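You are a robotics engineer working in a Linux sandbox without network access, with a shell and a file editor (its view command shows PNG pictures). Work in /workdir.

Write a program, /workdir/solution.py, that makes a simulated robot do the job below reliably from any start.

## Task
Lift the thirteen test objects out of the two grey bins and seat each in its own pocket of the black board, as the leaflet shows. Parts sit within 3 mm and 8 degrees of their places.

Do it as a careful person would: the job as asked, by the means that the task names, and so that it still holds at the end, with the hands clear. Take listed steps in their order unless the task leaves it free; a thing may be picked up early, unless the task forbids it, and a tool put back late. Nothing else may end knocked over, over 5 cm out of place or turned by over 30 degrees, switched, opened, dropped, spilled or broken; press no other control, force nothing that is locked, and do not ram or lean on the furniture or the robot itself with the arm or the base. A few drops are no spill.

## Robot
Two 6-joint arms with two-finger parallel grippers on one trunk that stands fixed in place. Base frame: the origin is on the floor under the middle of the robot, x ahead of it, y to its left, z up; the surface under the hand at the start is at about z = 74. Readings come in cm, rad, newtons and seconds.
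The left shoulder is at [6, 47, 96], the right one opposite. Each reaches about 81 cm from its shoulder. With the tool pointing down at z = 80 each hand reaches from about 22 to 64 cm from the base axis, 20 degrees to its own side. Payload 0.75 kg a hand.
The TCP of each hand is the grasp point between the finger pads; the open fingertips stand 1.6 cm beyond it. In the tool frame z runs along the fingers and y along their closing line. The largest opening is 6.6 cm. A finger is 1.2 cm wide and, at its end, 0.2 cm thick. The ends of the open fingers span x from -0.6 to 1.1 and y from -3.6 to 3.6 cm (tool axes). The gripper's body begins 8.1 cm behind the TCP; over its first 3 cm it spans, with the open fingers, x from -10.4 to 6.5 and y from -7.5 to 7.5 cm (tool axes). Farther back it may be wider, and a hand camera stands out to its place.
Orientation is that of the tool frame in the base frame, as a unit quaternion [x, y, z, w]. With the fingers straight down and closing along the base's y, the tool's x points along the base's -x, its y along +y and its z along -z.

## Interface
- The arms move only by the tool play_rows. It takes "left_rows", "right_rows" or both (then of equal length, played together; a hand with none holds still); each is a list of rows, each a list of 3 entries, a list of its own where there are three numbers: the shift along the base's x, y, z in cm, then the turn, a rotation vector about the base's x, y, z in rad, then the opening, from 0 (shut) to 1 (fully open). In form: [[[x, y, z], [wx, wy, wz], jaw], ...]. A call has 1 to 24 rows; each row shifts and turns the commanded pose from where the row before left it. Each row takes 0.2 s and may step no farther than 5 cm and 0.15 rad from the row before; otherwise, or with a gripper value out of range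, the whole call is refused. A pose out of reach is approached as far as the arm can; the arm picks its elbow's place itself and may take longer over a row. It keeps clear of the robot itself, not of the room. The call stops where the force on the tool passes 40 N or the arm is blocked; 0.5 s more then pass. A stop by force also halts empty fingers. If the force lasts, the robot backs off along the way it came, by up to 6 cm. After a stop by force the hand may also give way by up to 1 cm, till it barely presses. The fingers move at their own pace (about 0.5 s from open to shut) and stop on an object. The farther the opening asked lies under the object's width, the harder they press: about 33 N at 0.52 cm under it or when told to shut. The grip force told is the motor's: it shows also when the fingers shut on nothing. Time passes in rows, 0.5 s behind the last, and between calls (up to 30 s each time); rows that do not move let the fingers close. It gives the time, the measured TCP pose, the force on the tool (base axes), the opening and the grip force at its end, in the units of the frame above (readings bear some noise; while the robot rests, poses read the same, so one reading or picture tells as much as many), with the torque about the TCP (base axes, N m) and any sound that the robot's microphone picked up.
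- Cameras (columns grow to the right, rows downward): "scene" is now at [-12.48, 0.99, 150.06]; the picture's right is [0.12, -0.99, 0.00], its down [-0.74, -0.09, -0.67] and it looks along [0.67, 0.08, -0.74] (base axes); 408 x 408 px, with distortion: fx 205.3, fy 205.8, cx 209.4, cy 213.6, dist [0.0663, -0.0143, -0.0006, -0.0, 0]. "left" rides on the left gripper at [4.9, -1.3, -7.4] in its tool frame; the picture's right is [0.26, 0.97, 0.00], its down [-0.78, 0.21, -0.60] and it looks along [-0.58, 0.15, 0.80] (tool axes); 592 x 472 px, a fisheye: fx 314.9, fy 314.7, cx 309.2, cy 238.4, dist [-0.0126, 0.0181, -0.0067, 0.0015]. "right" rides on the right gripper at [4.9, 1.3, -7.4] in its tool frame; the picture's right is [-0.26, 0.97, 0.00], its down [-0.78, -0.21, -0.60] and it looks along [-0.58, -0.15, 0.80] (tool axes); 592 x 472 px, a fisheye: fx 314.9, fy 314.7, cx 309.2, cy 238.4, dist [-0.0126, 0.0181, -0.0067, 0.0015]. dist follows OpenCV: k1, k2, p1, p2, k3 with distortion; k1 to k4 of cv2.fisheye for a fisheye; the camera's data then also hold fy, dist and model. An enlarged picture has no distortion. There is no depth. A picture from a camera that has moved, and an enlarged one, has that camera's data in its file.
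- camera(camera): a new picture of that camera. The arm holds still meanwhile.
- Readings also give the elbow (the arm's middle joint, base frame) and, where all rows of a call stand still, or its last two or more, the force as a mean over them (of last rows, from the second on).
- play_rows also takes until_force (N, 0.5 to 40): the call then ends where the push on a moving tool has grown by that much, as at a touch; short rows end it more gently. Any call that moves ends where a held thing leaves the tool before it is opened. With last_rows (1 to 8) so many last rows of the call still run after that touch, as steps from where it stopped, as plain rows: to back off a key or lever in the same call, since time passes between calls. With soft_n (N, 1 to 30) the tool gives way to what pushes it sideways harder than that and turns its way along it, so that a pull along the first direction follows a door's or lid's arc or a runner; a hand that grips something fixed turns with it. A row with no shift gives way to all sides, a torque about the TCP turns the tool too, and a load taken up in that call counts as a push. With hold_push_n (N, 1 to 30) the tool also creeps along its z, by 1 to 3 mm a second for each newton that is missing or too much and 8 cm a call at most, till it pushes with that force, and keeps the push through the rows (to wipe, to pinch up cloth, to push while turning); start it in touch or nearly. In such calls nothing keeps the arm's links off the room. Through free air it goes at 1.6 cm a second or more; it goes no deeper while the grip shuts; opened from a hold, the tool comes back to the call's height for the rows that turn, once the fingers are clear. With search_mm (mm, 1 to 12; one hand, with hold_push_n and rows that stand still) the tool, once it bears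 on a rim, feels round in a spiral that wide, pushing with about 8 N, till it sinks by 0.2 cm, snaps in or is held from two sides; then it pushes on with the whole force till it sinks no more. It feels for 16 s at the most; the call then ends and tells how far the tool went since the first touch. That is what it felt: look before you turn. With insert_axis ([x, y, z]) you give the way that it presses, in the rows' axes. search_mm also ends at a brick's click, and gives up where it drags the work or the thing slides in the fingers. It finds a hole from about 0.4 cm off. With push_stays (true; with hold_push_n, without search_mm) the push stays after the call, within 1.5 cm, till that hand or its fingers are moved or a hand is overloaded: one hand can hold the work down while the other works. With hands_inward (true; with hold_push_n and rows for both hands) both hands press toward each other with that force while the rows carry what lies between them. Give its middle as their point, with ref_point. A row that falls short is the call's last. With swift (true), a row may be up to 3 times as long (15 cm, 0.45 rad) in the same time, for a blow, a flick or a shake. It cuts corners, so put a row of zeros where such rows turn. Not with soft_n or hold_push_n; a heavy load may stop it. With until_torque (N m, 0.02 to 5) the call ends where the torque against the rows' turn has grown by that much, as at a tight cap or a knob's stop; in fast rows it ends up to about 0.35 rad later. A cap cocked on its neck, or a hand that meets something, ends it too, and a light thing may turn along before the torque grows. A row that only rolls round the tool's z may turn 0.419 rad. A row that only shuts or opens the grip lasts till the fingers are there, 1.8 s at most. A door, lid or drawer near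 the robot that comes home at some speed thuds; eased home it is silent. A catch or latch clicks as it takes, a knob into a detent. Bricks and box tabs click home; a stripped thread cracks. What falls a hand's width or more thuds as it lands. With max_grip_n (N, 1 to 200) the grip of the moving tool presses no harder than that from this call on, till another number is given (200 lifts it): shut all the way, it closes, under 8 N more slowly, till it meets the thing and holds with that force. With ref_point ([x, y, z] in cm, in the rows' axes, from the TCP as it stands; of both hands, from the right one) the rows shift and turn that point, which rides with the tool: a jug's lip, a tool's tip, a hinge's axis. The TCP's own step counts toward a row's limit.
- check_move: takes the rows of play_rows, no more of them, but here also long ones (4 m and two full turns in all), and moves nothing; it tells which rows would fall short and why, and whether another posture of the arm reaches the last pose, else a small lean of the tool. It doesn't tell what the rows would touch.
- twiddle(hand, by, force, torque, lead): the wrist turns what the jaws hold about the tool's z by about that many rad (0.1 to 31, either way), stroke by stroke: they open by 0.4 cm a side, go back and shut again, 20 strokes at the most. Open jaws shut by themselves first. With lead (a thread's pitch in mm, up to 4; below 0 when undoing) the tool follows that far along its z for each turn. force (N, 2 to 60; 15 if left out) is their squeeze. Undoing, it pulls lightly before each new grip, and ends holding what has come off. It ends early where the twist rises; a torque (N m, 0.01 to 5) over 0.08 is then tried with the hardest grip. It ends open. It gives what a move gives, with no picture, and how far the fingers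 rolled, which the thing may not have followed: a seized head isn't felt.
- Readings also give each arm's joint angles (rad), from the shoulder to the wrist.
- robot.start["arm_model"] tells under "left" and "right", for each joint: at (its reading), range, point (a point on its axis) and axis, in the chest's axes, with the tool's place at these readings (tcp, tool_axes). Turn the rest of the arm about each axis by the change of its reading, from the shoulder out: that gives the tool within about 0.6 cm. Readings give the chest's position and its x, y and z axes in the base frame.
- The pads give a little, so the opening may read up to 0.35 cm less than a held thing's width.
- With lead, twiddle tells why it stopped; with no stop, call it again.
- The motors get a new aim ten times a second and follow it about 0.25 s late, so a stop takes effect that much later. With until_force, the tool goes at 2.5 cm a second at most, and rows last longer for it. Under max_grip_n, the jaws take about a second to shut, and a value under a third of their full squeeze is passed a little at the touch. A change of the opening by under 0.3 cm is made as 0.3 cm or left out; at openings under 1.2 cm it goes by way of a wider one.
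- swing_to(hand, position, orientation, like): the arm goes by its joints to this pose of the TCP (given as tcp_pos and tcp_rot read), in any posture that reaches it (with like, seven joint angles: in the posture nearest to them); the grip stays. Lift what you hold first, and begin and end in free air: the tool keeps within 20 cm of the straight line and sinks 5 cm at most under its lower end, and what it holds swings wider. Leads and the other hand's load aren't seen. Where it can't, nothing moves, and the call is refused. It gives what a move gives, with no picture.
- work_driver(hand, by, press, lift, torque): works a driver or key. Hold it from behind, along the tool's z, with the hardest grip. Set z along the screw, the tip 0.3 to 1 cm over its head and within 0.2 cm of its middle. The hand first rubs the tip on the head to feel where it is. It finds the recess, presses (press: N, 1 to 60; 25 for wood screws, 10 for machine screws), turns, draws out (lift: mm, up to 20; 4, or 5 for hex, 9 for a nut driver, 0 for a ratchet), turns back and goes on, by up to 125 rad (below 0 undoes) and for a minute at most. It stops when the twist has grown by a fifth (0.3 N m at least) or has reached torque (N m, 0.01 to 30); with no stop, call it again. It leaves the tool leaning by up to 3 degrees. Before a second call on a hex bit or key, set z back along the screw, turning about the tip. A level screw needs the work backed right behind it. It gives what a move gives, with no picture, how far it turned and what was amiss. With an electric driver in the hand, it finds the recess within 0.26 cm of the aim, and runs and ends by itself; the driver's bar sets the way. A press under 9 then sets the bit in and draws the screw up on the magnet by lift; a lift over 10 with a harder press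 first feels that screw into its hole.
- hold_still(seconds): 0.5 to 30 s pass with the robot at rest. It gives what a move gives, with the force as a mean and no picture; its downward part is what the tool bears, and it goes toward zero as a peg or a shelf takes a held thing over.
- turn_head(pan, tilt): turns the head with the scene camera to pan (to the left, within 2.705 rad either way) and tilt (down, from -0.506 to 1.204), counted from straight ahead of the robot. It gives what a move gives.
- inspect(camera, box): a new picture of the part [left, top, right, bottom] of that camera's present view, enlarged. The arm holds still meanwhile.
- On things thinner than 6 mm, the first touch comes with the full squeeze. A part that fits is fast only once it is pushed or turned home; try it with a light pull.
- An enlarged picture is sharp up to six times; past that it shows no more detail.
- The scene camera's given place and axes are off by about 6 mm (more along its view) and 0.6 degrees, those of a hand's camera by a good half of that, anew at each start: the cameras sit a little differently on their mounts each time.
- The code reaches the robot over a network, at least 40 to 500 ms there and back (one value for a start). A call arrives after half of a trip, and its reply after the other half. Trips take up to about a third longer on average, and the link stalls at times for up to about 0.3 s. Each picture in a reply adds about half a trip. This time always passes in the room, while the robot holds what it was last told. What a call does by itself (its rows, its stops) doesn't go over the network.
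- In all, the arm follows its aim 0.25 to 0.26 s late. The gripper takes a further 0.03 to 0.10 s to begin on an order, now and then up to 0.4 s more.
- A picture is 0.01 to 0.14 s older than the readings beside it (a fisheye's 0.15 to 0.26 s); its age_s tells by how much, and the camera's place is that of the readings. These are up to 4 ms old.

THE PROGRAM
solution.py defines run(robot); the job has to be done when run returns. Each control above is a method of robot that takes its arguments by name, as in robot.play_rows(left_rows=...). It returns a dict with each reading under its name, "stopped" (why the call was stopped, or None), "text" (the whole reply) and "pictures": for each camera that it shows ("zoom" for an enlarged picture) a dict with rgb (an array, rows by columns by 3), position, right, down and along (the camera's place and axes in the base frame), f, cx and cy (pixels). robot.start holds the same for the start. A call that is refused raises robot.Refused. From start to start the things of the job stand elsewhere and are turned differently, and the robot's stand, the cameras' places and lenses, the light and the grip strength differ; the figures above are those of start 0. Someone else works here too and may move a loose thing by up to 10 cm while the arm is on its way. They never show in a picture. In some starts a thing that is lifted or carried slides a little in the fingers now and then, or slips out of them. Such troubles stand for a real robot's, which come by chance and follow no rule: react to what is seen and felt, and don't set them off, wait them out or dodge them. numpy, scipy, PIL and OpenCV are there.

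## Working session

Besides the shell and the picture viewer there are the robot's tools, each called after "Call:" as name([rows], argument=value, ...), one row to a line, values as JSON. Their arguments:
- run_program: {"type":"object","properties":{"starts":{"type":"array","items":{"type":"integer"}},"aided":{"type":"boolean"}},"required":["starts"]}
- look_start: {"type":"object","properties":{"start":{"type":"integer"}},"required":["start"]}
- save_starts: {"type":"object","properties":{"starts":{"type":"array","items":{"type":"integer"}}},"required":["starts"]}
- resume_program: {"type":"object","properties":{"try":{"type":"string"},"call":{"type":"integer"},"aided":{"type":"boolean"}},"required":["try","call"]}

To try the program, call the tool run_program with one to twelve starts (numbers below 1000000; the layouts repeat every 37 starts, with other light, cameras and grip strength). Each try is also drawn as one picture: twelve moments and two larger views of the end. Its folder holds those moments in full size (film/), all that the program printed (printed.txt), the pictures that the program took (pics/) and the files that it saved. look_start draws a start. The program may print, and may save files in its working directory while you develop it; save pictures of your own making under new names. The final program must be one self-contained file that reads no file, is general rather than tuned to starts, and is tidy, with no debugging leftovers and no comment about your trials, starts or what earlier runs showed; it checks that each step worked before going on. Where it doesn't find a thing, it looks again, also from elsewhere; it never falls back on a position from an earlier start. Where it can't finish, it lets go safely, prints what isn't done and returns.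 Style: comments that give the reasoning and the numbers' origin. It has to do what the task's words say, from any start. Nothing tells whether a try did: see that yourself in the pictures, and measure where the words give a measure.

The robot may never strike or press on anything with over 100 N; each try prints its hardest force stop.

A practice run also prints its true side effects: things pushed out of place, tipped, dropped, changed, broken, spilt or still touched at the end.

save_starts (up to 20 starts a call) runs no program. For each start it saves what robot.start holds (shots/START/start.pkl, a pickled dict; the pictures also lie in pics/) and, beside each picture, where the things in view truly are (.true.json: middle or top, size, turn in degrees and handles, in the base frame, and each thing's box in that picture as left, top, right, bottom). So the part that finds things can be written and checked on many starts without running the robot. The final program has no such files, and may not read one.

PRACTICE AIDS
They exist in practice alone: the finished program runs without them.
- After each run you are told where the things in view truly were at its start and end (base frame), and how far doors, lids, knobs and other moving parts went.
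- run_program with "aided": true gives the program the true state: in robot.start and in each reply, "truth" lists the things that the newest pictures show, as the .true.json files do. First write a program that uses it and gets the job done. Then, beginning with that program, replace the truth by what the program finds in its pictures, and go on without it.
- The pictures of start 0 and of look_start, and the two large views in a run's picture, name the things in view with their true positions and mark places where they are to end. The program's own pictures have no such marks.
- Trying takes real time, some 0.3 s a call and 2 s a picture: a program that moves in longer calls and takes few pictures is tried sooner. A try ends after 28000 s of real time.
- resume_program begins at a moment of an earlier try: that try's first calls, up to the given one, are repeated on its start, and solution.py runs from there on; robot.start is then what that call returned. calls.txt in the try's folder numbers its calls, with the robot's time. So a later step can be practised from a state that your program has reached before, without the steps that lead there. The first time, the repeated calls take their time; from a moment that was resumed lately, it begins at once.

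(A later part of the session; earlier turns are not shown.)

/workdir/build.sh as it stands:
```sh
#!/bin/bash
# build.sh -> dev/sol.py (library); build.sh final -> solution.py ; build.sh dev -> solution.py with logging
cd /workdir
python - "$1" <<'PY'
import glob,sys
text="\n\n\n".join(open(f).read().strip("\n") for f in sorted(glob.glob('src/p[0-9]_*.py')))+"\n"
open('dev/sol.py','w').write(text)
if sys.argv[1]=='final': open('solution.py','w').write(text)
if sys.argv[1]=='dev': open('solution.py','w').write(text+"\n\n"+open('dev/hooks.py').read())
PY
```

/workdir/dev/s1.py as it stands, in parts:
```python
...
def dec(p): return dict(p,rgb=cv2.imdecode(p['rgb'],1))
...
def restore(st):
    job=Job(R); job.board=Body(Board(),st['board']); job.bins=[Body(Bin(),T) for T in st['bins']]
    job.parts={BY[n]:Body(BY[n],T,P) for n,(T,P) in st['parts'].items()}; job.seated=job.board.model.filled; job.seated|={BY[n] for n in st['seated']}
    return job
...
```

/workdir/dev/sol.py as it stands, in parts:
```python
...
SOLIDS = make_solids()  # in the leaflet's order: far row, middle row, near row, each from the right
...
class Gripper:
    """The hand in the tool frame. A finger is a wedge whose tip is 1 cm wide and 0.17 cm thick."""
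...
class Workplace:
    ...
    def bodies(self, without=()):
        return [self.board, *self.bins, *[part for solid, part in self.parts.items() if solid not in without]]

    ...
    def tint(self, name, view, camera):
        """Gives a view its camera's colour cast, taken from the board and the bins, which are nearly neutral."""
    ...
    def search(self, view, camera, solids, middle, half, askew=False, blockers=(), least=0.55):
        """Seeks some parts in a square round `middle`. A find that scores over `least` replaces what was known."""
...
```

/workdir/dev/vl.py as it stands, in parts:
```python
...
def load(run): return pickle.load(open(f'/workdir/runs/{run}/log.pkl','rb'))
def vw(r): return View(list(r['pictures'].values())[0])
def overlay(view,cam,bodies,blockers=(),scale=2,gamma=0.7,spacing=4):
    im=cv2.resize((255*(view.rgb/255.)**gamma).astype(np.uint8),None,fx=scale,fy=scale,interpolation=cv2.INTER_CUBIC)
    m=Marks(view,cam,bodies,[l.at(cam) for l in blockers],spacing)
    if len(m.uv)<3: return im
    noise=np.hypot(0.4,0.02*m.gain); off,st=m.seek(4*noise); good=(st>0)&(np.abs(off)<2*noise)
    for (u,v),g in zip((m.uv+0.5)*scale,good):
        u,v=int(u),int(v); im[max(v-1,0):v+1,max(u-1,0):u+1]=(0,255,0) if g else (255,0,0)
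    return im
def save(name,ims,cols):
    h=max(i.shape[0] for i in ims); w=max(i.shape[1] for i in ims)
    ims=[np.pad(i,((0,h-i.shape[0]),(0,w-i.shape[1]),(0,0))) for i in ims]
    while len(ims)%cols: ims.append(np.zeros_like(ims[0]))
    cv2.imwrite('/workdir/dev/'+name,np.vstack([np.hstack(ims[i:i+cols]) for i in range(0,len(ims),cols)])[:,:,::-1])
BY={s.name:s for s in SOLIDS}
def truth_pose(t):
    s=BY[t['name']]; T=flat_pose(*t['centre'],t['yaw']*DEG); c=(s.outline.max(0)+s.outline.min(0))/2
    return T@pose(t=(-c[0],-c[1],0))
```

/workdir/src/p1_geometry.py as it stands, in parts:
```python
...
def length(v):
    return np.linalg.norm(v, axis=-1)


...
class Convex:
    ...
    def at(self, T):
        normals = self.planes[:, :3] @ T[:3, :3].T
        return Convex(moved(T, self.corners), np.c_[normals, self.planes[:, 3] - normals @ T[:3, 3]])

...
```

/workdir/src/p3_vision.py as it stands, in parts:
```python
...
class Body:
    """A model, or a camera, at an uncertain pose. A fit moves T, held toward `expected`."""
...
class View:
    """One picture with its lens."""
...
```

```bash
cd /workdir && cat src/p4_arm.py dev/hooks.py dev/s1.py dev/vl.py dev/sm.py
```

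```text
# ----------------------------------------------------------------------------------------------
# The arms. Three poses of a hand are kept apart: as commanded, as read from the motors, and the
# true one, which is in the frame in which the board was found and is learnt from the hand camera.
# ----------------------------------------------------------------------------------------------


class Trouble(Exception):
    """A step didn't go as planned; the job looks again and plans anew."""


class Impossible(Trouble):
    """Trying again at once won't help."""


class Arm:
    # Links (cm) and the kink in the upper arm (rad), as in robot.start["arm_model"].
    UPPER, KINK, FORE, HAND = 30.585, 0.196, 30.0, 19.97
    TOOL = np.array([[0, 0, 1], [0, 1, 0], [-1, 0, 0]])
    # Joint ranges. The elbow is never driven straighter than 0.3, and the wrist is kept bent
    # one way, so that the arm never has to flip its forearm.
    LOW, HIGH = np.array([-3.05, -1.8, 0.3, -3.05, 0.15, -3.05]), np.array([3.05, 1.221, 3.1, 3.05, 2.19, 3.05])
    # A joint rests off its command (mrad) by a constant, by its sag for each cm of the weight's lever,
    # and by friction. These measured means and spreads only start the estimate, which learns from every move.
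    LAGS = np.array([(0, 0, 2.8), (0, 0.42, 2.2), (0, 0.2, 2.2), (0, 1.5, 2.8), (0, 0.6, 2.8), (0, 0, 2.8)])
    LAG_SPREADS = np.array([(1.5, 0, 1.2), (3, 0.1, 0.9), (3, 0.1, 1), (2, 0.8, 1.5), (2, 0.4, 1.5), (2, 0, 1.5)])
    LAG_SCATTER = np.array([1.0, 2.5, 4.0, 2.5, 3.0, 2.5])
    # Spreads of what puts the true pose off the read one: the joints' zeros, their sag under the
    # hand's weight, the shoulder's place, the hand's seat on the wrist, and a rest that changes with posture.
    ERRORS = np.r_[np.full(6, 1.0 * DEG), np.full(6, 0.7 * DEG), spread(0.8, 0.6), spread(0.3, 2.0), spread(0.12, 0.5)]

    def __init__(self, robot, name):
        self.robot, self.name, self.side = robot, name, 1 if name == "left" else -1
        self.shoulder = np.array(robot.start["arm_model"][name]["point"][1]) + robot.start["chest position"]
        self.mirror = np.array([-self.side, 1, 1, -self.side, 1, -self.side])
        self.gripper = Gripper(self.side)
        self.read(robot.start)
        self.command, self.jaw = self.forward(self.q), self.gripper.width / Gripper.FULL
        self.offset, self.adrift = np.zeros(6), True  # adrift: the commanded pose isn't known exactly
        self.lags, self.lag_covariance = self.LAGS.copy(), np.eye(3) * self.LAG_SPREADS[:, None] ** 2
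        self.mount = inverse(self.command) @ View(robot.start["pictures"][name]).given
        self.errors, self.covariance, self.seen_at = np.zeros(len(self.ERRORS)), np.diag(self.ERRORS ** 2), self.q
        self.cargo = None  # a Body in the tool's frame

    def read(self, reply):
        self.q = np.delete(reply[f"{self.name}_joint angles"], 2) * self.mirror
        self.gripper.width = reply[f"{self.name}_width"]

    # Kinematics, for one posture or a stack of them.

    def chain(self, q):
        """The tool's pose, each joint's axis, and a point on each axis."""
        base = about(2, q[..., 0])
        elbow = self.shoulder + (base @ about(1, q[..., 1] + self.KINK))[..., 2] * self.UPPER
        fore = base @ about(1, q[..., 1] + q[..., 2] - np.pi / 2)
        wrist, rolled = elbow + fore[..., 0] * self.FORE, fore @ about(0, q[..., 3])
        hand = rolled @ about(1, q[..., 4]) @ about(0, q[..., 5])
        axes = np.stack([base[..., 2], base[..., 1], base[..., 1], fore[..., 0], rolled[..., 1], hand[..., 0]], -2)
        points = np.stack([self.shoulder + 0 * elbow] * 2 + [elbow] + [wrist] * 3, -2)
        return pose(hand @ self.TOOL, wrist + hand[..., 0] * self.HAND), axes, points

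    def forward(self, q):
        return self.chain(q)[0]

    @staticmethod
    def levers(T, axes, points):
        """The lever about each joint of the hand's weight, which is taken to act 12 cm behind the TCP."""
        return np.cross(axes, T[..., None, :3, 3] - 12 * T[..., None, :3, 2] - points)[..., 2]

    def solve(self, T):
        """The joints for a read pose, and the reach to spare; beyond its reach the wrist stops short."""
        x, y, z = np.moveaxis(T[..., :3, 3] - self.HAND * T[..., :3, 2] - self.shoulder, -1, 0)
        distance, slope = np.sqrt(x * x + y * y + z * z), np.arctan2(np.hypot(x, y), z)
        # The upper arm can't be lowered to level, so a low wrist needs a bent elbow.
        beyond = np.maximum(slope - self.KINK - self.HIGH[1], 0)
        least = np.maximum(beyond + np.arcsin(np.minimum(np.sin(beyond) * self.UPPER / self.FORE, 1)),
                           self.LOW[2] - self.KINK)
        squares, product = self.UPPER ** 2 + self.FORE ** 2, 2 * self.UPPER * self.FORE
        bend = np.maximum(np.arccos(np.clip((distance ** 2 - squares) / product, -1, 1)), least)
        upper = slope - np.arctan2(self.FORE * np.sin(bend), self.UPPER + self.FORE * np.cos(bend))
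        fore = about(2, np.arctan2(y, x)) @ about(1, upper + bend - np.pi / 2)
        R = fore.swapaxes(-1, -2) @ T[..., :3, :3] @ self.TOOL.T
        q = [np.arctan2(y, x), upper - self.KINK, bend + self.KINK, np.arctan2(R[..., 1, 0], -R[..., 2, 0]),
             np.arccos(np.clip(R[..., 0, 0], -1, 1)), np.arctan2(R[..., 0, 1], R[..., 0, 2])]
        return np.stack(q, -1), np.sqrt(squares + product * np.cos(least)) - distance

    # The true pose. A Kalman filter keeps the errors listed in ERRORS.

    def effects(self, q):
        """The read pose, and how each error shifts and turns the hand from there."""
        T, axes, points = self.chain(q)
        joints = np.concatenate([np.cross(axes, T[..., None, :3, 3] - points), axes], -1).swapaxes(-1, -2)
        sag = self.levers(T, axes, points)[..., None, :] / [1, 50, 30, 8, 8, 8]  # as shares of the usual levers
        lever = T[..., :3, 3] - [50, 0, TABLE_Z]
        rest = np.eye(6) * self.nearness(q)[..., None, None]
        return T, np.concatenate([joints, joints * sag, carried(np.eye(4), lever), carried(T, 0 * lever), rest], -1)

    def nearness(self, q):
        return np.exp(-length(q - self.seen_at) / 0.8)

    def true(self, q):
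        T, effects = self.effects(q)
        return nudged(T, effects @ self.errors)

    @property
    def tool(self):
        return self.true(self.q)

    def joints_for(self, T):
        """The joints that put the hand truly at T, and the reach to spare."""
        q, spare = self.solve(T)
        for _ in range(2):
            q, spare = self.solve(nudged(T, -self.effects(q)[1] @ self.errors))
        return q, spare

    def expected_camera(self):
        """Moves the filter on to the present posture; gives the camera as it should stand."""
        kept = np.r_[np.ones(len(self.ERRORS) - 6), np.full(6, 0.95 * self.nearness(self.q))]
        self.errors, self.seen_at = self.errors * kept, self.q
        self.covariance = self.covariance * np.outer(kept, kept) + np.diag(self.ERRORS ** 2 * (1 - kept ** 2))
        tool = self.tool
        self.to_camera = carried(np.eye(4), tool[:3, :3] @ self.mount[:3, 3]) @ self.effects(self.q)[1]
        return Body(None, tool @ self.mount, self.to_camera @ self.covariance @ self.to_camera.T)

    def learn(self, camera):
        """Takes over what a fit made of the expected camera."""
        gain = self.covariance @ self.to_camera.T @ np.linalg.inv(camera.prior)
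        self.errors = self.errors + gain @ gap(camera.T, camera.expected)
        self.covariance = self.covariance + gain @ (camera.covariance - camera.prior) @ gain.T

    # Moving.

    def send(self, commands):
        """Plays rows through the commanded poses."""
        rows = []
        for T in commands:
            step = gap(T, self.command)
            for left in range(int(max(length(step[:3]) / 4.5, length(step[3:]) / 0.14)) + 1, 0, -1):
                # The robot rounds what it is sent; rounding here keeps track of its commanded pose.
                step = gap(T, self.command) / left
                rows.append([step[:3].round(2).tolist(), step[3:].round(3).tolist(), round(self.jaw, 2)])
                self.command = nudged(self.command, np.r_[rows[-1][0], rows[-1][1]])
        for first in range(0, len(rows), 24):
            reply = self.robot.play_rows(**{f"{self.name}_rows": rows[first:first + 24]})
            self.read(reply)
            if reply["stopped"]:
                self.command, self.offset, self.adrift = self.forward(self.q), np.zeros(6), True
                raise Trouble(f"the {self.name} arm was stopped: {reply['stopped']}")
            if self.cargo and self.gripper.width < 0.5:
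                self.command, self.offset, self.adrift = self.forward(self.q), np.zeros(6), True
                raise Trouble(f"the {self.cargo.model.name} has slipped out")

    def swing(self, T):
        """Goes to a pose given outright, after which the commanded pose is known exactly."""
        like = np.insert(self.solve(T)[0] * self.mirror, 2, 0)
        position, orientation = T[:3, 3].round(2), Rotation.from_matrix(T[:3, :3]).as_quat().round(3)
        self.read(self.robot.swing_to(hand=self.name, position=position.tolist(), orientation=orientation.tolist(),
                                      like=like.tolist()))
        self.command, self.adrift = pose(Rotation.from_quat(orientation).as_matrix(), position), False
        self.offset = self.solve(self.command)[0] - self.q

    def lag_terms(self, q, direction):
        levers = self.levers(*self.chain(q))
        return np.stack([1 + 0 * levers, levers, direction * np.maximum(np.abs(levers) / 10, 1)], -1)

    def learn_lags(self, direction):
        """One step of recursive least squares for each joint that has just moved."""
        terms = self.lag_terms(self.q, direction)
        self.lag_covariance[:, 0, 0] += 0.3 ** 2
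        shared = (self.lag_covariance @ terms[..., None])[..., 0] * np.abs(direction)[:, None]
        gain = shared / ((shared * terms).sum(1) + self.LAG_SCATTER ** 2)[:, None]
        surprise = 1000 * self.offset - (terms * self.lags).sum(1)
        self.lags += gain * np.clip(surprise, -4 * self.LAG_SCATTER, 4 * self.LAG_SCATTER)[:, None]
        self.lag_covariance -= gain[:, :, None] * shared[:, None]

    def follow(self, path, pace, touching=False):
        """Moves through the postures in `path` at up to `pace` cm a row.

        Each joint's command leads it by its lag, so where a joint turns back its slack is taken up first."""
        commands, last, turned_at, direction = [self.q + self.offset], self.q, self.q, np.zeros(6)
        for q in path:
            moving = np.abs(q - turned_at) > 0.0008  # half an encoder's step
            direction, turned_at = np.where(moving, np.sign(q - turned_at), direction), np.where(moving, q, turned_at)
            lead = np.where(direction, (self.lag_terms(q, direction) * self.lags).sum(1) / 1000, self.offset)
            commands, last = commands + [last + lead, q + lead], q
        commands = np.clip(commands, self.LOW, self.HIGH)
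        steps = gap(self.forward(commands[1:]), self.forward(commands[:-1]))
        way = np.r_[0, np.cumsum(np.maximum(length(steps[:, :3]), 20 * length(steps[:, 3:])))]
        # The arm strays by about a twentieth of its step and takes some six rows to get over it, so
        # the last rows shrink by 0.3 each; it then lands within about a millimetre.
        stations, step = [0.0], 0.0
        while len(stations) < 2 or stations[-1] < way[-1]:
            step = min(pace, step + 0.6, 0.3 * (way[-1] - stations[-1]) + 0.025)
            stations.append(stations[-1] + step)
        self.send(self.forward(np.array([np.interp(stations[1:], way, joint) for joint in commands.T]).T))
        self.offset = commands[-1] - self.q
        if not (touching or self.adrift):
            self.learn_lags(direction)

    def line_to(self, T, pace=1.2, touching=False):
        """Moves the hand in a straight line to the true pose T."""
        start = self.tool
        shares = np.linspace(0, 1, int(length(gap(T, start)[:3]) / 0.5) + 2)[1:, None]
        self.follow(self.joints_for(nudged(start, gap(T, start) * shares))[0], pace, touching)

    def set_jaw(self, width):
        self.jaw = float(np.clip(width / Gripper.FULL, 0, 1))
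        self.send([self.command])

    def points(self):
        """Points round the hand and what it holds, in the tool's frame."""
        points = self.gripper.points(max(self.gripper.width, self.jaw * Gripper.FULL))
        return points if self.cargo is None else np.vstack([points, moved(self.cargo.T, self.cargo.model.hull.corners)])

    def rise(self, terrain):
        """Goes straight up till the hand and what it holds are clear for travel."""
        for _ in range(3):
            lift = terrain.lift(self.tool[None], self.points())[0] + 3 * self.adrift
            if lift < 0.6:
                break
            self.line_to(shifted(self.tool, UP * lift))
            if self.adrift:
                self.swing(self.forward(self.q + self.offset))

    def travel(self, T, terrain):
        """Goes by the joints to T, or to where it is clear above T, and over all that lies between."""
        self.rise(terrain)
        if self.adrift:
            self.swing(self.forward(self.q + self.offset))
        poses = self.true(np.linspace(self.q, self.joints_for(T)[0], 41))
        heights, lowest = poses[:, 2, 3], poses[:, 2, 3] + terrain.lift(poses, self.points())
        way = np.r_[0, np.cumsum(length(gap(poses[1:], poses[:-1]) * [1, 1, 0, 8, 8, 8]))]
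        # Where the hand is fast it strays more, so it gets up to 1 cm more room there.
        lowest += np.minimum(np.minimum(way, way[-1] - way) / 6, 1)
        # Climbs start early, at a slope of 1 in 1, and there are no dips between two humps.
        wanted = np.maximum((lowest - np.abs(way - way[:, None])).max(1), np.linspace(heights[0], T[2, 3], len(way)))
        wanted = np.minimum(np.maximum.accumulate(wanted), np.maximum.accumulate(wanted[::-1])[::-1])
        self.follow(self.joints_for(shifted(poses, np.outer(wanted - heights, UP)))[0], 2.6)
# ---- development hooks (not part of the final program) ----
import os, pickle, time, traceback
np.set_printoptions(linewidth=220, suppress=True, precision=2)
class _D:
    t = 0.0; n = 0; calls = 0; truth = {}; data = []; f = None; job = None; t0 = time.time(); rt = 0.0
def _log(*a):
    print(f"[{_D.calls:4d} {_D.t:6.1f}]", *a, file=_D.f, flush=True)
class _Robot:
    def __init__(s, r): s.r = r; s.start = r.start; s.Refused = r.Refused
    def __getattr__(s, name):
        def call(**kw):
            t0 = time.time(); rep = getattr(s.r, name)(**kw); _D.rt += time.time() - t0; _D.calls += 1
            _D.t = rep.get("time", _D.t); _D.last = rep
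            if rep.get("truth"): _D.truth = {t["name"]: t for t in rep["truth"]}
            if rep.get("stopped") or any("reach" in k or "sound" in k for k in rep): _log("  !!", name, rep.get("stopped"), {k: v for k, v in rep.items() if "reach" in k or "sound" in k})
            if name == "play_rows": _D.rows = rep
            if name in ("camera", "inspect"): _D.pic = list(rep["pictures"].values())[0]
            return rep
        return call
def _six(g): return np.r_[g[:3], g[3:] / DEG]
def _overlay(view, sets, scale=1.5):
    im = cv2.resize((255 * (view.rgb / 255.) ** 0.75).astype(np.uint8), None, fx=scale, fy=scale, interpolation=cv2.INTER_CUBIC)
    for cam, bodies, blockers in sets:
        m = Marks(view, cam, bodies, [l.at(cam) for l in blockers], 5)
        if len(m.uv) < 3: continue
        noise = np.hypot(0.4, 0.02 * m.gain); off, st = m.seek(4 * noise); good = (st > 0) & (np.abs(off) < 2 * noise)
        for (u, v), g in zip((m.uv + 0.5) * scale, good):
            u, v = int(u), int(v); im[max(v - 1, 0):v + 1, max(u - 1, 0):u + 1] = (0, 255, 0) if g else (255, 0, 0)
    return im
def _wrap(cls, name):
    def deco(fn):
        orig = getattr(cls, name)
        setattr(cls, name, lambda self, *a, **k: fn(orig, self, *a, **k))
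    return deco
def _state(job):
    return dict(board=job.board.T, bins=[b.T for b in job.bins], parts={s.name: (b.T, b.prior) for s, b in job.parts.items()}, seated=[s.name for s in job.seated])
@_wrap(Workplace, "picture")
def _(orig, self, arm):
    _D.view = orig(self, arm); return _D.view
@_wrap(Workplace, "look")
def _(orig, self, arm, *a, **k):
    _D.n += 1; before = arm.tool; cargo0 = arm.cargo; t0 = time.time(); r0 = _D.rt
    rec = dict(kind="look", n=_D.n, call=_D.calls, arm=arm.name, q=arm.q, mount=arm.mount, width=arm.gripper.width, before=before, cargo0=cargo0 and (cargo0.model.name, cargo0.T, cargo0.support), state=_state(self))
    try:
        return orig(self, arm, *a, **k)
    finally:
        view = _D.view; cam = arm.tool @ arm.mount; bl = self.fingers(arm); sets = []
        txt = ""
        if arm.cargo:
            sets.append((arm.mount, [arm.cargo], list(bl))); bl = bl + [l.at(inverse(arm.mount)) for l in arm.cargo.lumps]
            txt = f"cargo sup {arm.cargo.support:.2f} d {_six(gap(arm.cargo.T, cargo0.T))}"
            tr = _D.truth.get(arm.cargo.model.name)
            if tr:
                s = arm.cargo.model; c = moved(arm.tool @ arm.cargo.T, np.r_[(s.outline.max(0) + s.outline.min(0)) / 2, 0][None])[0]
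                txt += f" est-true {c - tr['centre']} tilt {tr['tilt']}"
        sets.append((cam, self.bodies(), bl))
        seen = " ".join(f"{b.model.name.split()[-1][:3] if b.model.name.startswith(('test','wood')) else b.model.name[:3]}{int(100 * b.support)}" for b in self.bodies() if b.shown > 0.15)
        _log(f"  look {_D.n} {arm.name[0]} jump {_six(gap(arm.tool, before))} {txt} | {seen} | {time.time() - t0 - (_D.rt - r0):.1f}s")
        rec.update(sup={b.model.name: (b.support, b.shown) for b in self.bodies()}, pic=_D.pic, after=arm.tool, cargo=arm.cargo and (arm.cargo.model.name, arm.cargo.T, arm.cargo.support), truth=_D.truth, given=view.given, cov=getattr(_D, "cov", None))
        rec["pic"] = dict(rec["pic"], rgb=cv2.imencode(".png", rec["pic"]["rgb"])[1]); _D.data.append(rec)
        cv2.imwrite(f"look{_D.n:03d}.jpg", _overlay(view, sets)[:, :, ::-1], [cv2.IMWRITE_JPEG_QUALITY, 85])
@_wrap(Arm, "learn")
def _(orig, self, camera):
    _D.cov = (camera.T, camera.covariance, camera.expected, camera.prior); return orig(self, camera)
@_wrap(Arm, "follow")
def _(orig, self, path, pace, *a, **k):
    q0 = self.q; goal = np.atleast_2d(path)[-1]; off0 = self.offset; bias = self.lags.copy()
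    try: return orig(self, path, pace, *a, **k)
    finally:
        e = gap(self.forward(self.q), self.forward(goal))
        _D.data.append(dict(kind="move", arm=self.name, q0=q0, goal=goal, q=self.q, offset=self.offset, off0=off0, bias=bias, tail=np.vstack([q0, path])[-3:], cargo=bool(self.cargo), touching=bool(a and a[0]), pace=pace))
        _log(f"  move {self.name[0]} by {gap(self.forward(goal), self.forward(q0))[:3]} err {_six(e)} dq {np.rint((self.q - goal) * 1000).astype(int)} F {_D.rows[self.name + '_force']} w {self.gripper.width}")
@_wrap(Arm, "set_jaw")
def _(orig, self, width):
    orig(self, width); _log(f"  jaw {self.name[0]} {width:.2f} -> {self.gripper.width} grip {_D.rows[self.name + '_grasp_force']}")
@_wrap(Workplace, "calibrate")
def _(orig, self, arm):
    m = arm.mount; r = orig(self, arm); _log("calibrate", arm.name, r, _six(gap(arm.mount, m)), "offset", np.rint(arm.offset * 1000))
    cv2.imwrite(f"cal_{arm.name}.jpg", _overlay(_D.view, [(arm.mount, [Body(arm.gripper, np.eye(4))], [])])[:, :, ::-1]); return r
@_wrap(Workplace, "search")
def _(orig, self, view, camera, solids, *a, **k):
    had = dict(self.parts); t0 = time.time(); _D.n += 1
    _D.data.append(dict(kind="search", n=_D.n, pic=dict(_D.pic, rgb=cv2.imencode(".png", _D.pic["rgb"])[1]), camera=camera, solids=[s.name for s in solids], args=a, white=view.white, state=_state(self), truth=_D.truth))
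    r = orig(self, view, camera, solids, *a, **k)
    _log(f"search {_D.n} {time.time() - t0:.1f}s for", len(solids) > 1 and len(solids) or solids[0].name, a[2:], k.get("askew", ""), [(s.name[:8], b.T[:3, 3].round(1).tolist(), float(round(b.T[2, 2], 2))) for s, b in self.parts.items() if had.get(s) is not b][:1 if len(solids) > 1 else 9], len(self.parts))
    cv2.imwrite(f"look{_D.n:03d}.jpg", _overlay(view, [(camera, self.bodies(), [])])[:, :, ::-1]); return r
def _desc(arm, T):
    q, sp = arm.joints_for(T); return f"{arm.name} at {T[:3, 3]} lean {np.degrees(np.arcsin(-T[2, 0])):.0f} q {q} spare {sp:.1f}"
@_wrap(Plan, "first_grip")
def _(orig, self, place):
    r = orig(self, place); _log(f"PICK {self.grips.solid.name} cost {r[0]:.1f} w {self.grips.widths[r[2]]} {_desc(r[1], r[3])}"); return r
@_wrap(Plan, "destination")
def _(orig, self, arm, *a, **k):
    r = orig(self, arm, *a, **k); _log(f" dest {r[1][:3, 3]} tilt {np.degrees(np.arccos(np.clip(r[1][2, 2], -1, 1))):.0f} cost {r[0]:.1f} {_desc(arm, r[2])}"); return r
@_wrap(Job, "miss")
def _(orig, self, arm, place):
    r = orig(self, arm, place); now = arm.tool @ arm.cargo.T
    _log(f"  miss {r[0]:.2f} up {r[1]:.2f} {_six(gap(now, arm.cargo.model.like(place, now)))}"); return r
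@_wrap(Job, "sits")
def _(orig, self, view, camera, solid, *a):
    r = orig(self, view, camera, solid, *a); tr = _D.truth.get(solid.name); seat = self.seat(solid)
    if not a: _D.data.append(dict(kind="sits", solid=solid.name, pic=dict(_D.pic, rgb=cv2.imencode(".png", _D.pic["rgb"])[1]), camera=camera, state=_state(self)))
    _log(("SEATED" if r[1] else "NOT SEATED") if a else ("review ok" if r[1] else "review DOUBT"), solid.name, f"sup {r[0].support:.2f} off", _six(gap(solid.like(r[0].T, seat), seat)), tr and a and (tr["centre"], tr["yaw"], tr["tilt"]) or ""); return r
@_wrap(Job, "set_aside")
def _(orig, self, arm):
    _log("SET ASIDE", arm.cargo.model.name); return orig(self, arm)
@_wrap(Job, "attempt")
def _(orig, self, *a):
    r = orig(self, *a)
    if r is not None and not isinstance(r, Trouble): _log("REFUSED", r)
    return r
_Tinit = Trouble.__init__
def _ti(self, *a): _Tinit(self, *a); _log("TROUBLE", *a)
Trouble.__init__ = _ti
_run = run
def run(robot):
    _D.f = open("log.txt", "w"); _D.data = []; _D.n = _D.calls = 0; _D.t0 = time.time(); _D.rt = 0.0
    if os.path.exists("/workdir/dev/tweak.py"): exec(open("/workdir/dev/tweak.py").read(), globals())
    try: _run(_Robot(robot))
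    except Exception: _log(traceback.format_exc()); print(traceback.format_exc()[-200:])
    finally:
        _log(f"END real {time.time() - _D.t0:.0f}s in calls {_D.rt:.0f}s"); pickle.dump(_D.data, open("data.pkl", "wb"))
from vl import *
import sol
def dec(p): return dict(p,rgb=cv2.imdecode(p['rgb'],1))
class R: start=pickle.load(open('/workdir/shots/0/start.pkl','rb'))
def restore(st):
    job=Job(R); job.board=Body(Board(),st['board']); job.bins=[Body(Bin(),T) for T in st['bins']]
    job.parts={BY[n]:Body(BY[n],T,P) for n,(T,P) in st['parts'].items()}; job.seated=job.board.model.filled; job.seated|={BY[n] for n in st['seated']}
    return job
if __name__=='__main__':
  ims=[]
  for run in ('009_start0','013_start0'):
    D=[d for d in pickle.load(open(f'/workdir/runs/{run}/data.pkl','rb')) if d['kind']=='search']
    d=D[1]; job=restore(d['state']); v=View(dec(d['pic'])); job.tint('scene',v,d['camera'])
    orig=sol.find_part; got={}
    def fp(s,*a):
        r=orig(s,*a); got[s]=r; return r
    sol.find_part=fp
    job.search(v,d['camera'],[s for s in SOLIDS if s not in job.parts],job.bins[1].T[:3,3],13); sol.find_part=orig
    for s,r in got.items():
        if not s.coloured: print(s.name,[(b.T[:2,3].round(1).tolist(),round(float(b.score),2),round(float(b.support),2),round(float(b.shown),2)) for b in sorted(r,key=lambda b:-b.score)[:3]])
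    b=max(got[BY['rubber slab']],key=lambda b:b.score)
    ims+=[overlay(v,d['camera'],[],scale=2),overlay(v,d['camera'],job.bodies()+[b]*(BY['rubber slab'] not in job.parts))]
  save('a.png',[i[130:700] for i in ims],2)
import pickle,time,sys
from sol import *
np.set_printoptions(linewidth=200,suppress=True,precision=3)
def load(run): return pickle.load(open(f'/workdir/runs/{run}/log.pkl','rb'))
def vw(r): return View(list(r['pictures'].values())[0])
def overlay(view,cam,bodies,blockers=(),scale=2,gamma=0.7,spacing=4):
    im=cv2.resize((255*(view.rgb/255.)**gamma).astype(np.uint8),None,fx=scale,fy=scale,interpolation=cv2.INTER_CUBIC)
    m=Marks(view,cam,bodies,[l.at(cam) for l in blockers],spacing)
    if len(m.uv)<3: return im
    noise=np.hypot(0.4,0.02*m.gain); off,st=m.seek(4*noise); good=(st>0)&(np.abs(off)<2*noise)
    for (u,v),g in zip((m.uv+0.5)*scale,good):
        u,v=int(u),int(v); im[max(v-1,0):v+1,max(u-1,0):u+1]=(0,255,0) if g else (255,0,0)
    return im
def save(name,ims,cols):
    h=max(i.shape[0] for i in ims); w=max(i.shape[1] for i in ims)
    ims=[np.pad(i,((0,h-i.shape[0]),(0,w-i.shape[1]),(0,0))) for i in ims]
    while len(ims)%cols: ims.append(np.zeros_like(ims[0]))
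    cv2.imwrite('/workdir/dev/'+name,np.vstack([np.hstack(ims[i:i+cols]) for i in range(0,len(ims),cols)])[:,:,::-1])
BY={s.name:s for s in SOLIDS}
def truth_pose(t):
    s=BY[t['name']]; T=flat_pose(*t['centre'],t['yaw']*DEG); c=(s.outline.max(0)+s.outline.min(0))/2
    return T@pose(t=(-c[0],-c[1],0))
"""short summary of a run: python dev/sm.py RUN"""
import sys,re,pickle,glob,numpy as np
np.set_printoptions(linewidth=200,suppress=True,precision=2)
for a in sys.argv[1:]:
  for run in sorted(glob.glob(f'/workdir/runs/{a}*')):
    L=open(run+'/log.txt').read().splitlines(); print('==',run.split('/')[-1],L[-1][:70])
    out=[]; cur=None
    for l in L:
        t=l[14:]
        if re.match(r'(TROUBLE|REFUSED|SET ASIDE|NOT SEATED|review DOUBT|  !!|Traceback)',t) or (t.startswith('search') and not re.search(r'for \d',t)): out.append('\n  '+l[:170]+'\n')
        if t.startswith('PICK'): cur=t.split()[1]+t.split()[2][:1]; downs=0
        if t.startswith('  miss'): misses=globals().setdefault('M',[]); M.append(t.split()[1])
        if t.startswith('SEATED'): out.append(f"{cur[:4]}({len(globals().get('M',[]))} s{t.split(' sup ')[1][1:4]}) "); M=[]
    print(''.join(out).replace('\n\n','\n'))
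    if any('Traceback' in l for l in L): print('\n'.join(L[-9:-1]))
```

```bash
cd /workdir && ./build.sh && cd dev && time python s1.py && cat > s2.py <<'EOF'
from s1 import *
# surveys of the five probe runs
sc=pickle.load(open('sc.pkl','rb'))
for st in (1,2,3,6,7):
    L=load(f'007_start{st}'); cam,B,bins=sc[st]
    print(st,[ (t,list(r.get('pictures',{}))) for t,r in L if t=='scene'][:8])
    break
EOF
python s2.py; cat v3.py
```

```text
rubber slab [([51.7, -24.4], 0.78, 0.78, 1.0), ([51.7, -24.4], 0.78, 0.78, 1.0), ([62.4, -27.5], 0.42, 0.42, 0.95)]
rubber slab [([51.7, -24.6], 0.79, 0.8, 1.0), ([51.7, -24.6], 0.79, 0.8, 1.0), ([65.6, -19.0], 0.3, 0.38, 0.48)]
1 [('scene', ['zoom']), ('scene', ['zoom']), ('scene', ['zoom'])]
from vl import *
SC=pickle.load(open('sc.pkl','rb')); ims=[]; col={s:[] for s in SOLIDS}; found={}
for s in (1,2,3,6,7):
    L=load(f'007_start{s}'); V=[vw(r) for t,r in L if t=='scene']; C,B,bins=SC[s]
    truth={t['name']:t for t in L[0][1]['truth']}
    board=Body(Board(),B); bins=[Body(Bin(),T) for T in bins]
    g=grid((16,1),(10,1)); top=np.median(V[0].colours(V[0].pixels(C,moved(B,at_height(g,0)))),0)
    done={}; t0=time.time()
    cands=[]
    for v,k in zip(V[1:],bins):
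        g=grid((10,1),(10,1)); fl=np.median(v.colours(v.pixels(C,moved(k.T,at_height(g,0)))),0)
        white=chroma(fl)-chroma((128,131,136))
        if k is bins[0]: print('start',s,'top',top,chroma(top),'floor',fl,chroma(fl))
        spots=moved(k.T,at_height(grid((11.5,0.22),(12,0.22)),0)); spots[:,2]=Bin.FLOOR_Z
        for so in SOLIDS:
            t1=time.time(); c=find_part(so,v,C,white,spots,so.downs[:1],k.lumps)
            cands+=[(b,v,white,time.time()-t1) for b in c]
    errs=[]
    for so in SOLIDS:
        mine=sorted([c for c in cands if c[0].model is so],key=lambda c:-c[0].score)
        if not mine: print('  ',so.name,'none'); continue
        b,v,white,dt=mine[0]; T=truth_pose(truth[so.name]); e=gap(so.like(b.T,T),T)
        other=[c[0] for c in mine if np.linalg.norm(c[0].T[:3,3]-b.T[:3,3])>1.5]
        pts=np.vstack([moved(b.T, l.centre + 0.6 * (l.corners - l.centre)) for l in so.lumps])
        col[so].append(np.median(chroma(v.colours(v.pixels(C,pts)))-white,0))
        print('   %-18s'%so.name,'score %.2f sup %.2f shown %.2f'%(b.score,b.support,b.shown),'next %.2f'%(other[0].score if other else 0),e[:2].round(2),round(e[5]/DEG,1),'%.1fs'%dt)
        done[so]=b
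    print(time.time()-t0)
    if s in(1,2,3): ims+=[overlay(v,C,list(done.values()),scale=1.6,spacing=3) for v in V[1:]]
for so in SOLIDS: print(so.name,np.median(col[so],0),np.std(col[so],0),so.chroma)
save('a.png',ims,3)
real	0m4.118s
user	0m4.024s
sys	0m0.124s
```

```bash
cd /workdir/dev && cat > s2.py <<'EOF'
from s1 import *
SC=pickle.load(open('sc.pkl','rb'))
for st in (1,2,3,6,7):
    L=load(f'007_start{st}'); V=[vw(r) for t,r in L if t=='scene']; C,B,bins=SC[st]
    truth={t['name']:t for t in L[0][1]['truth']}
    job=restore(dict(board=B,bins=bins,parts={},seated=[])); t0=time.time()
    orig=sol.find_part; got={}
    def fp(s,*a):
        r=orig(s,*a); got.setdefault(s,[]).extend(r); return r
    sol.find_part=fp
    for v,box in zip(V[1:],job.bins):
        job.search(job.tint('scene',v,C),C,[s for s in SOLIDS if s not in job.parts],box.T[:3,3],13)
    sol.find_part=orig
    out=[]
    for s in SOLIDS:
        T=truth_pose(truth[s.name])
        good=max([b.score for b in got[s] if length(b.T[:3,3]-T[:3,3])<0.6] or [0]); bad=max([b.score for b in got[s] if length(b.T[:3,3]-T[:3,3])>1.5] or [0])
        ok = s in job.parts and length(job.parts[s].T[:3,3]-T[:3,3])<0.6
        out.append(f"{s.name.split()[0][:4] if not s.name.startswith(('test','wood')) else s.name.split()[1][:4]}{'' if ok else '!!'} {good:.2f}/{bad:.2f}")
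    print(st,' '.join(out),f'{time.time()-t0:.1f}s')
D=[d for d in pickle.load(open(f'/workdir/runs/013_start0/data.pkl','rb')) if d['kind']=='search']
for d in D[2:]:
    job=restore(d['state']); v=View(dec(d['pic'])); v.white=d['white']; s=BY[d['solids'][0]]; job.last_seen[s]=0
    print(d['n'],d['solids'],d['args'],v.fisheye is not None, d['truth'].get(s.name,{}).get('centre'), d['truth'].get(s.name,{}).get('tilt'))
EOF
python s2.py; grep -n "^.\{14\}search" ../runs/013_start0/log.txt | cut -c1-160 | head -40
```

```text
1 oval!! 0.00/0.36 tria!! 0.22/0.23 smal!! 0.00/0.32 cros!! 0.00/0.10 bar!! 0.00/0.34 ball!! 0.00/0.00 t-sh!! 0.00/0.37 spoo!! 0.00/0.46 cube!! 0.00/0.43 rubb!! 0.00/0.42 hexa!! 0.48/0.00 half!! 0.33/0.14 stee!! 0.00/0.38 4.1s
2 oval 0.98/0.20 tria 0.94/0.21 smal 0.57/0.32 cros 0.84/0.33 bar 0.91/0.24 ball 0.94/0.00 t-sh 0.90/0.34 spoo!! 0.00/0.24 cube 0.94/0.24 rubb!! 0.00/0.42 hexa 0.88/0.06 half 0.90/0.15 stee 0.64/0.37 3.9s
3 oval 0.97/0.37 tria!! 0.94/0.37 smal 0.64/0.30 cros 0.97/0.28 bar 0.94/0.34 ball!! 0.00/0.00 t-sh!! 0.37/0.19 spoo!! 0.00/0.16 cube 0.92/0.22 rubb 0.91/0.54 hexa!! 0.00/0.05 half 0.91/0.42 stee 0.71/0.42 4.0s
6 oval 0.90/0.00 tria!! 0.00/0.19 smal 0.68/0.39 cros!! 0.30/0.30 bar!! 0.00/0.26 ball 0.95/0.00 t-sh 0.81/0.00 spoo!! 0.00/0.28 cube!! 0.00/0.25 rubb!! 0.00/0.40 hexa 0.94/0.07 half 0.96/0.35 stee 0.72/0.43 3.8s
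7 oval!! 0.00/0.21 tria 0.94/0.18 smal!! 0.00/0.24 cros 0.93/0.00 bar 0.93/0.28 ball!! 0.00/0.00 t-sh!! 0.50/0.00 spoo 0.79/0.16 cube 0.87/0.21 rubb 0.81/0.40 hexa!! 0.00/0.16 half!! 0.30/0.15 stee!! 0.00/0.31 4.0s
136 ['rubber slab'] (array([53.963,  4.258, 75.8  ]), 12) True [52.9, -21.8, 75.1] 90
138 ['rubber slab'] (array([42.83 ,  4.921, 76.5  ]), 12) True [52.9, -21.8, 75.1] 90
140 ['rubber slab'] (array([42.83 ,  4.921, 75.8  ]), 12) True [52.9, -21.8, 75.1] 90
141 ['rubber slab'] (array([42.83 ,  4.921, 75.8  ]), 12) True [52.9, -21.8, 75.1] 90
172 ['rubber slab'] (array([45.373, -4.288, 77.482]), 12) True [52.9, -21.8, 75.1] 90
174 ['rubber slab'] (array([45.373, -4.288, 75.8  ]), 12) True [52.9, -21.8, 75.1] 90
175 ['rubber slab'] (array([45.373, -4.288, 75.8  ]), 12) True [52.9, -21.8, 75.1] 90
176 ['rubber slab'] (array([50.963,  4.258, 75.8  ]), 13, False) False [52.9, -21.8, 75.1] 90
177 ['rubber slab'] (array([ 50.963, -18.742,  75.8  ]), 13, False) False [52.9, -21.8, 75.1] 90
1:[   8    5.9] search 1 1.9s for 13 ()  [('wooden b', [47.8, 36.6, 76.5], 1.0)] 7
2:[   8    5.9] search 2 1.5s for 6 ()  [('test cub', [55.3, -36.1, 76.0], 1.0)] 12
408:[ 385  923.4] search 136 13.2s for rubber slab () False [('rubber s', [42.8, 4.9, 76.5], -0.0)] 13
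414:[ 390  961.4] search 138 29.4s for rubber slab ()  [] 13
419:[ 395 1010.5] search 140 12.7s for rubber slab () False [] 12
420:[ 395 1010.5] search 141 180.8s for rubber slab () True [('rubber s', [45.7, -4.4, 78.3], 0.6)] 13
513:[ 470 1213.2] search 172 23.7s for rubber slab ()  [] 13
518:[ 475 1256.5] search 174 14.4s for rubber slab () False [] 12
519:[ 475 1256.5] search 175 191.2s for rubber slab () True [] 12
521:[ 478 1296.7] search 176 2.7s for rubber slab (False,)  [] 12
522:[ 479 1296.7] search 177 3.0s for rubber slab (False,)  [('rubber s', [52.0, -22.6, 75.1], 0.01)] 13
```

```bash
cd /workdir/dev && cat v2.py && cat > s3.py <<'EOF'
from s1 import *
SC=pickle.load(open('sc.pkl','rb')); ims=[]
for st in (1,6):
    L=load(f'007_start{st}'); V=[vw(r) for t,r in L if t=='scene']; C,B,bins=SC[st]
    truth={t['name']:t for t in L[0][1]['truth']}
    job=restore(dict(board=B,bins=bins,parts={},seated=[]))
    print(B[:3,3],[b[:3,3] for b in bins])
    for v in V[1:]: ims.append(overlay(v,C,job.bodies()+[Body(s,truth_pose(truth[s.name])) for s in SOLIDS],scale=1.5))
save('a.png',ims,2)
EOF
python s3.py
```

```text
from vl import *
# per-pocket offsets from hand-camera board views of start 0
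L=load('004_start0'); B=flat_pose(55.04,5.05,75.8,-90*DEG); board=Board()
acc={s:[] for s in SOLIDS}; ims=[]
for t,r in L:
    if t in('board',):
        v=vw(r); cam=Body(None,v.given,spread(0.7,3)); b=Body(board,B); t0=time.time()
        g=Gripper(1 if r['cam']=='left' else -1); st=r['state']; h=r['cam']
        tool=pose(Rotation.from_quat(st[h+'_tcp_rot']).as_matrix(),st[h+'_tcp_pos']); bl=[l.at(inverse(v.given)@tool) for l in g.lumps]
        aim_camera(v,cam,[b],bl,8*DEG); t1=time.time(); e1=gap(cam.T,v.given)*[1,1,1,57,57,57]
        sup=fit([v],cam,[b],bl,looseness=0.3)
        print(h,round(sup,2),e1,gap(cam.T,v.given)*[1,1,1,57,57,57],round(t1-t0,2),round(time.time()-t1,2))
        ims.append(overlay(v,cam.T,[b],bl,scale=1.6))
        for s in SOLIDS:
            one=Board(); one.filled=set(SOLIDS)-{s}; e=one.edges
            one.edges=lambda eye,step,e=e,s=s:(lambda R:R[np.linalg.norm(R[:,:2]-one.places[s],axis=1)<3.2])(e(eye,step))
            k=Body(one,B,spread((.3,.3,0),0)); fit([v],Body(None,cam.T),[k],bl)
            if k.shown>.7: acc[s].append([*(inverse(B)@k.T)[:2,3],k.support])
for s in SOLIDS: print(s.name,len(acc[s]),np.median(acc[s],0))
save('a.png',ims[:4],2)
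[54.583  4.141 75.8  ] [array([54.686, 37.665, 74.4  ]), array([ 54.446, -29.384,  74.4  ])]
[55.555 -5.093 75.8  ] [array([55.357, 28.416, 74.4  ]), array([ 55.68 , -38.603,  74.4  ])]
```

View /workdir/dev/a.png

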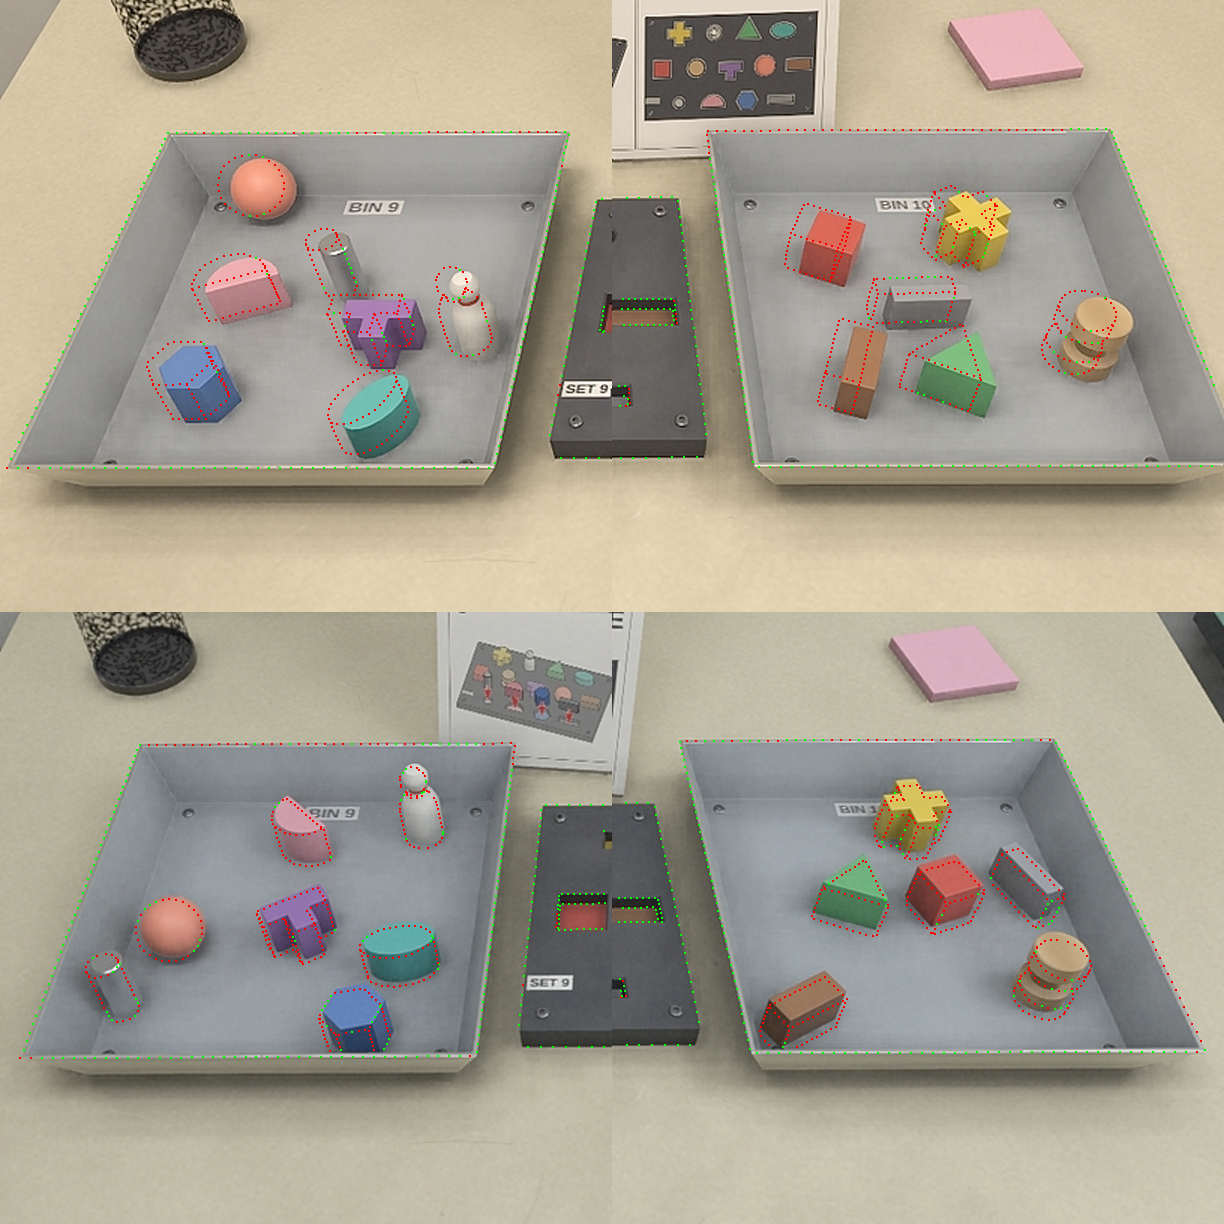

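```bash
cd /workdir/dev && cat > s2.py <<'EOF'
from s1 import *
SC=pickle.load(open('sc.pkl','rb'))
def short(s): return s.name.split()[0][:4] if not s.name.startswith(('test','wood')) else s.name.split()[1][:4]
for st in (1,2,3,6,7):
    L=load(f'007_start{st}'); V=[vw(r) for t,r in L if t=='scene']; C,B,bins=SC[st]
    truth={t['name']:t for t in L[0][1]['truth']}
    job=restore(dict(board=B,bins=bins,parts={},seated=[])); t0=time.time()
    orig=sol.find_part; got={}
    def fp(s,*a):
        r=orig(s,*a); got.setdefault(s,[]).extend(r); return r
    sol.find_part=fp
    for v,box in zip(V[1:],job.bins):
        job.search(job.tint('scene',v,C),C,[s for s in SOLIDS if s not in job.parts],box.T[:3,3],13)
    sol.find_part=orig
    out=[]
    for s in SOLIDS:
        T=truth_pose(truth[s.name])
        good=max([b.score for b in got[s] if length(b.T[:3,3]-T[:3,3])<1.6] or [0]); bad=max([b.score for b in got[s] if length(b.T[:3,3]-T[:3,3])>2.2] or [0])
        ok = s in job.parts and length(job.parts[s].T[:3,3]-T[:3,3])<1.6
        out.append(f"{short(s)}{'' if ok else '!!'} {good:.2f}/{bad:.2f}")
    print(st,' '.join(out),f'{time.time()-t0:.1f}s')
D=[d for d in pickle.load(open(f'/workdir/runs/013_start0/data.pkl','rb')) if d['kind']=='search']
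for d in D[2:]:
    job=restore(d['state']); v=View(dec(d['pic'])); v.white=d['white']; s=BY[d['solids'][0]]; job.last_seen[s]=0; job.parts.pop(s,None)
    bl=[]
    if v.fisheye is not None:
        lk=[x for x in pickle.load(open(f'/workdir/runs/013_start0/data.pkl','rb')) if x['kind']=='look' and x['n']<d['n']][-1]
        g=Gripper(1 if lk['arm']=='left' else -1); g.width=lk['width']; bl=[l.at(lk['after']) for l in g.lumps]
    askew=d['n'] in (141,175); got={}; sol.find_part=fp; t0=time.time()
    job.search(v,d['camera'],[s],*d['args'][:2],askew=askew,blockers=bl); sol.find_part=orig
    print(d['n'],askew,f'{time.time()-t0:.1f}s',[(b.T[:3,3].round(1).tolist(),round(float(b.score),2)) for b in sorted(got[s],key=lambda b:-b.score)[:2]], s in job.parts)
EOF
python s2.py
```

```text
1 oval 0.91/0.35 tria 0.95/0.23 smal!! 0.51/0.32 cros 0.83/0.10 bar 0.94/0.34 ball 0.98/0.00 t-sh 0.82/0.00 spoo 0.74/0.13 cube 0.89/0.24 rubb 0.87/0.42 hexa 0.88/0.00 half 0.94/0.14 stee 0.90/0.38 3.9s
2 oval 0.98/0.00 tria 0.94/0.13 smal 0.57/0.29 cros 0.84/0.26 bar 0.91/0.24 ball 0.94/0.00 t-sh 0.90/0.00 spoo 0.72/0.12 cube 0.94/0.24 rubb 0.92/0.42 hexa 0.88/0.06 half 0.90/0.15 stee 0.64/0.37 3.7s
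3 oval 0.97/0.26 tria 0.94/0.37 smal 0.64/0.30 cros 0.97/0.00 bar 0.94/0.34 ball 0.91/0.00 t-sh 0.74/0.00 spoo 0.71/0.16 cube 0.92/0.22 rubb 0.91/0.54 hexa 0.94/0.05 half 0.91/0.16 stee 0.71/0.42 3.8s
6 oval 0.90/0.00 tria 0.96/0.19 smal 0.68/0.39 cros 0.80/0.18 bar 0.89/0.26 ball 0.95/0.00 t-sh 0.81/0.00 spoo 0.71/0.28 cube 0.96/0.25 rubb 0.83/0.40 hexa 0.94/0.07 half 0.96/0.13 stee 0.72/0.41 3.8s
7 oval 0.95/0.00 tria 0.94/0.18 smal 0.56/0.24 cros 0.93/0.00 bar 0.93/0.28 ball 0.92/0.00 t-sh 0.87/0.00 spoo 0.79/0.16 cube 0.87/0.21 rubb 0.81/0.40 hexa 0.89/0.16 half 0.95/0.15 stee 0.85/0.31 4.0s
136 False 11.8s [([46.7, 11.5, 78.3], 0.39), ([46.2, 8.6, 78.3], 0.21)] False
138 False 17.3s [([46.9, 1.3, 78.3], 0.34), ([46.5, 1.2, 78.3], 0.31)] False
140 False 10.1s [([44.4, -2.0, 76.5], 0.38), ([44.4, 7.9, 76.5], 0.36)] False
141 True 148.6s [([42.5, -5.2, 76.7], 0.63), ([42.7, -5.0, 75.9], 0.6)] True
172 False 18.3s [([46.8, -6.3, 77.2], 0.52), ([46.8, -7.7, 77.2], 0.42)] False
174 False 10.9s [([44.5, -8.8, 76.5], 0.3), ([45.8, -12.1, 77.2], 0.29)] False
175 True 159.0s [([57.3, -12.0, 78.4], 0.55), ([56.9, -12.1, 78.3], 0.53)] False
176 False 2.4s [([43.8, 7.7, 76.5], 0.33), ([43.9, -6.8, 76.5], 0.27)] False
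177 False 2.6s [([52.0, -22.6, 75.1], 0.81), ([52.0, -22.6, 75.1], 0.79)] True
```

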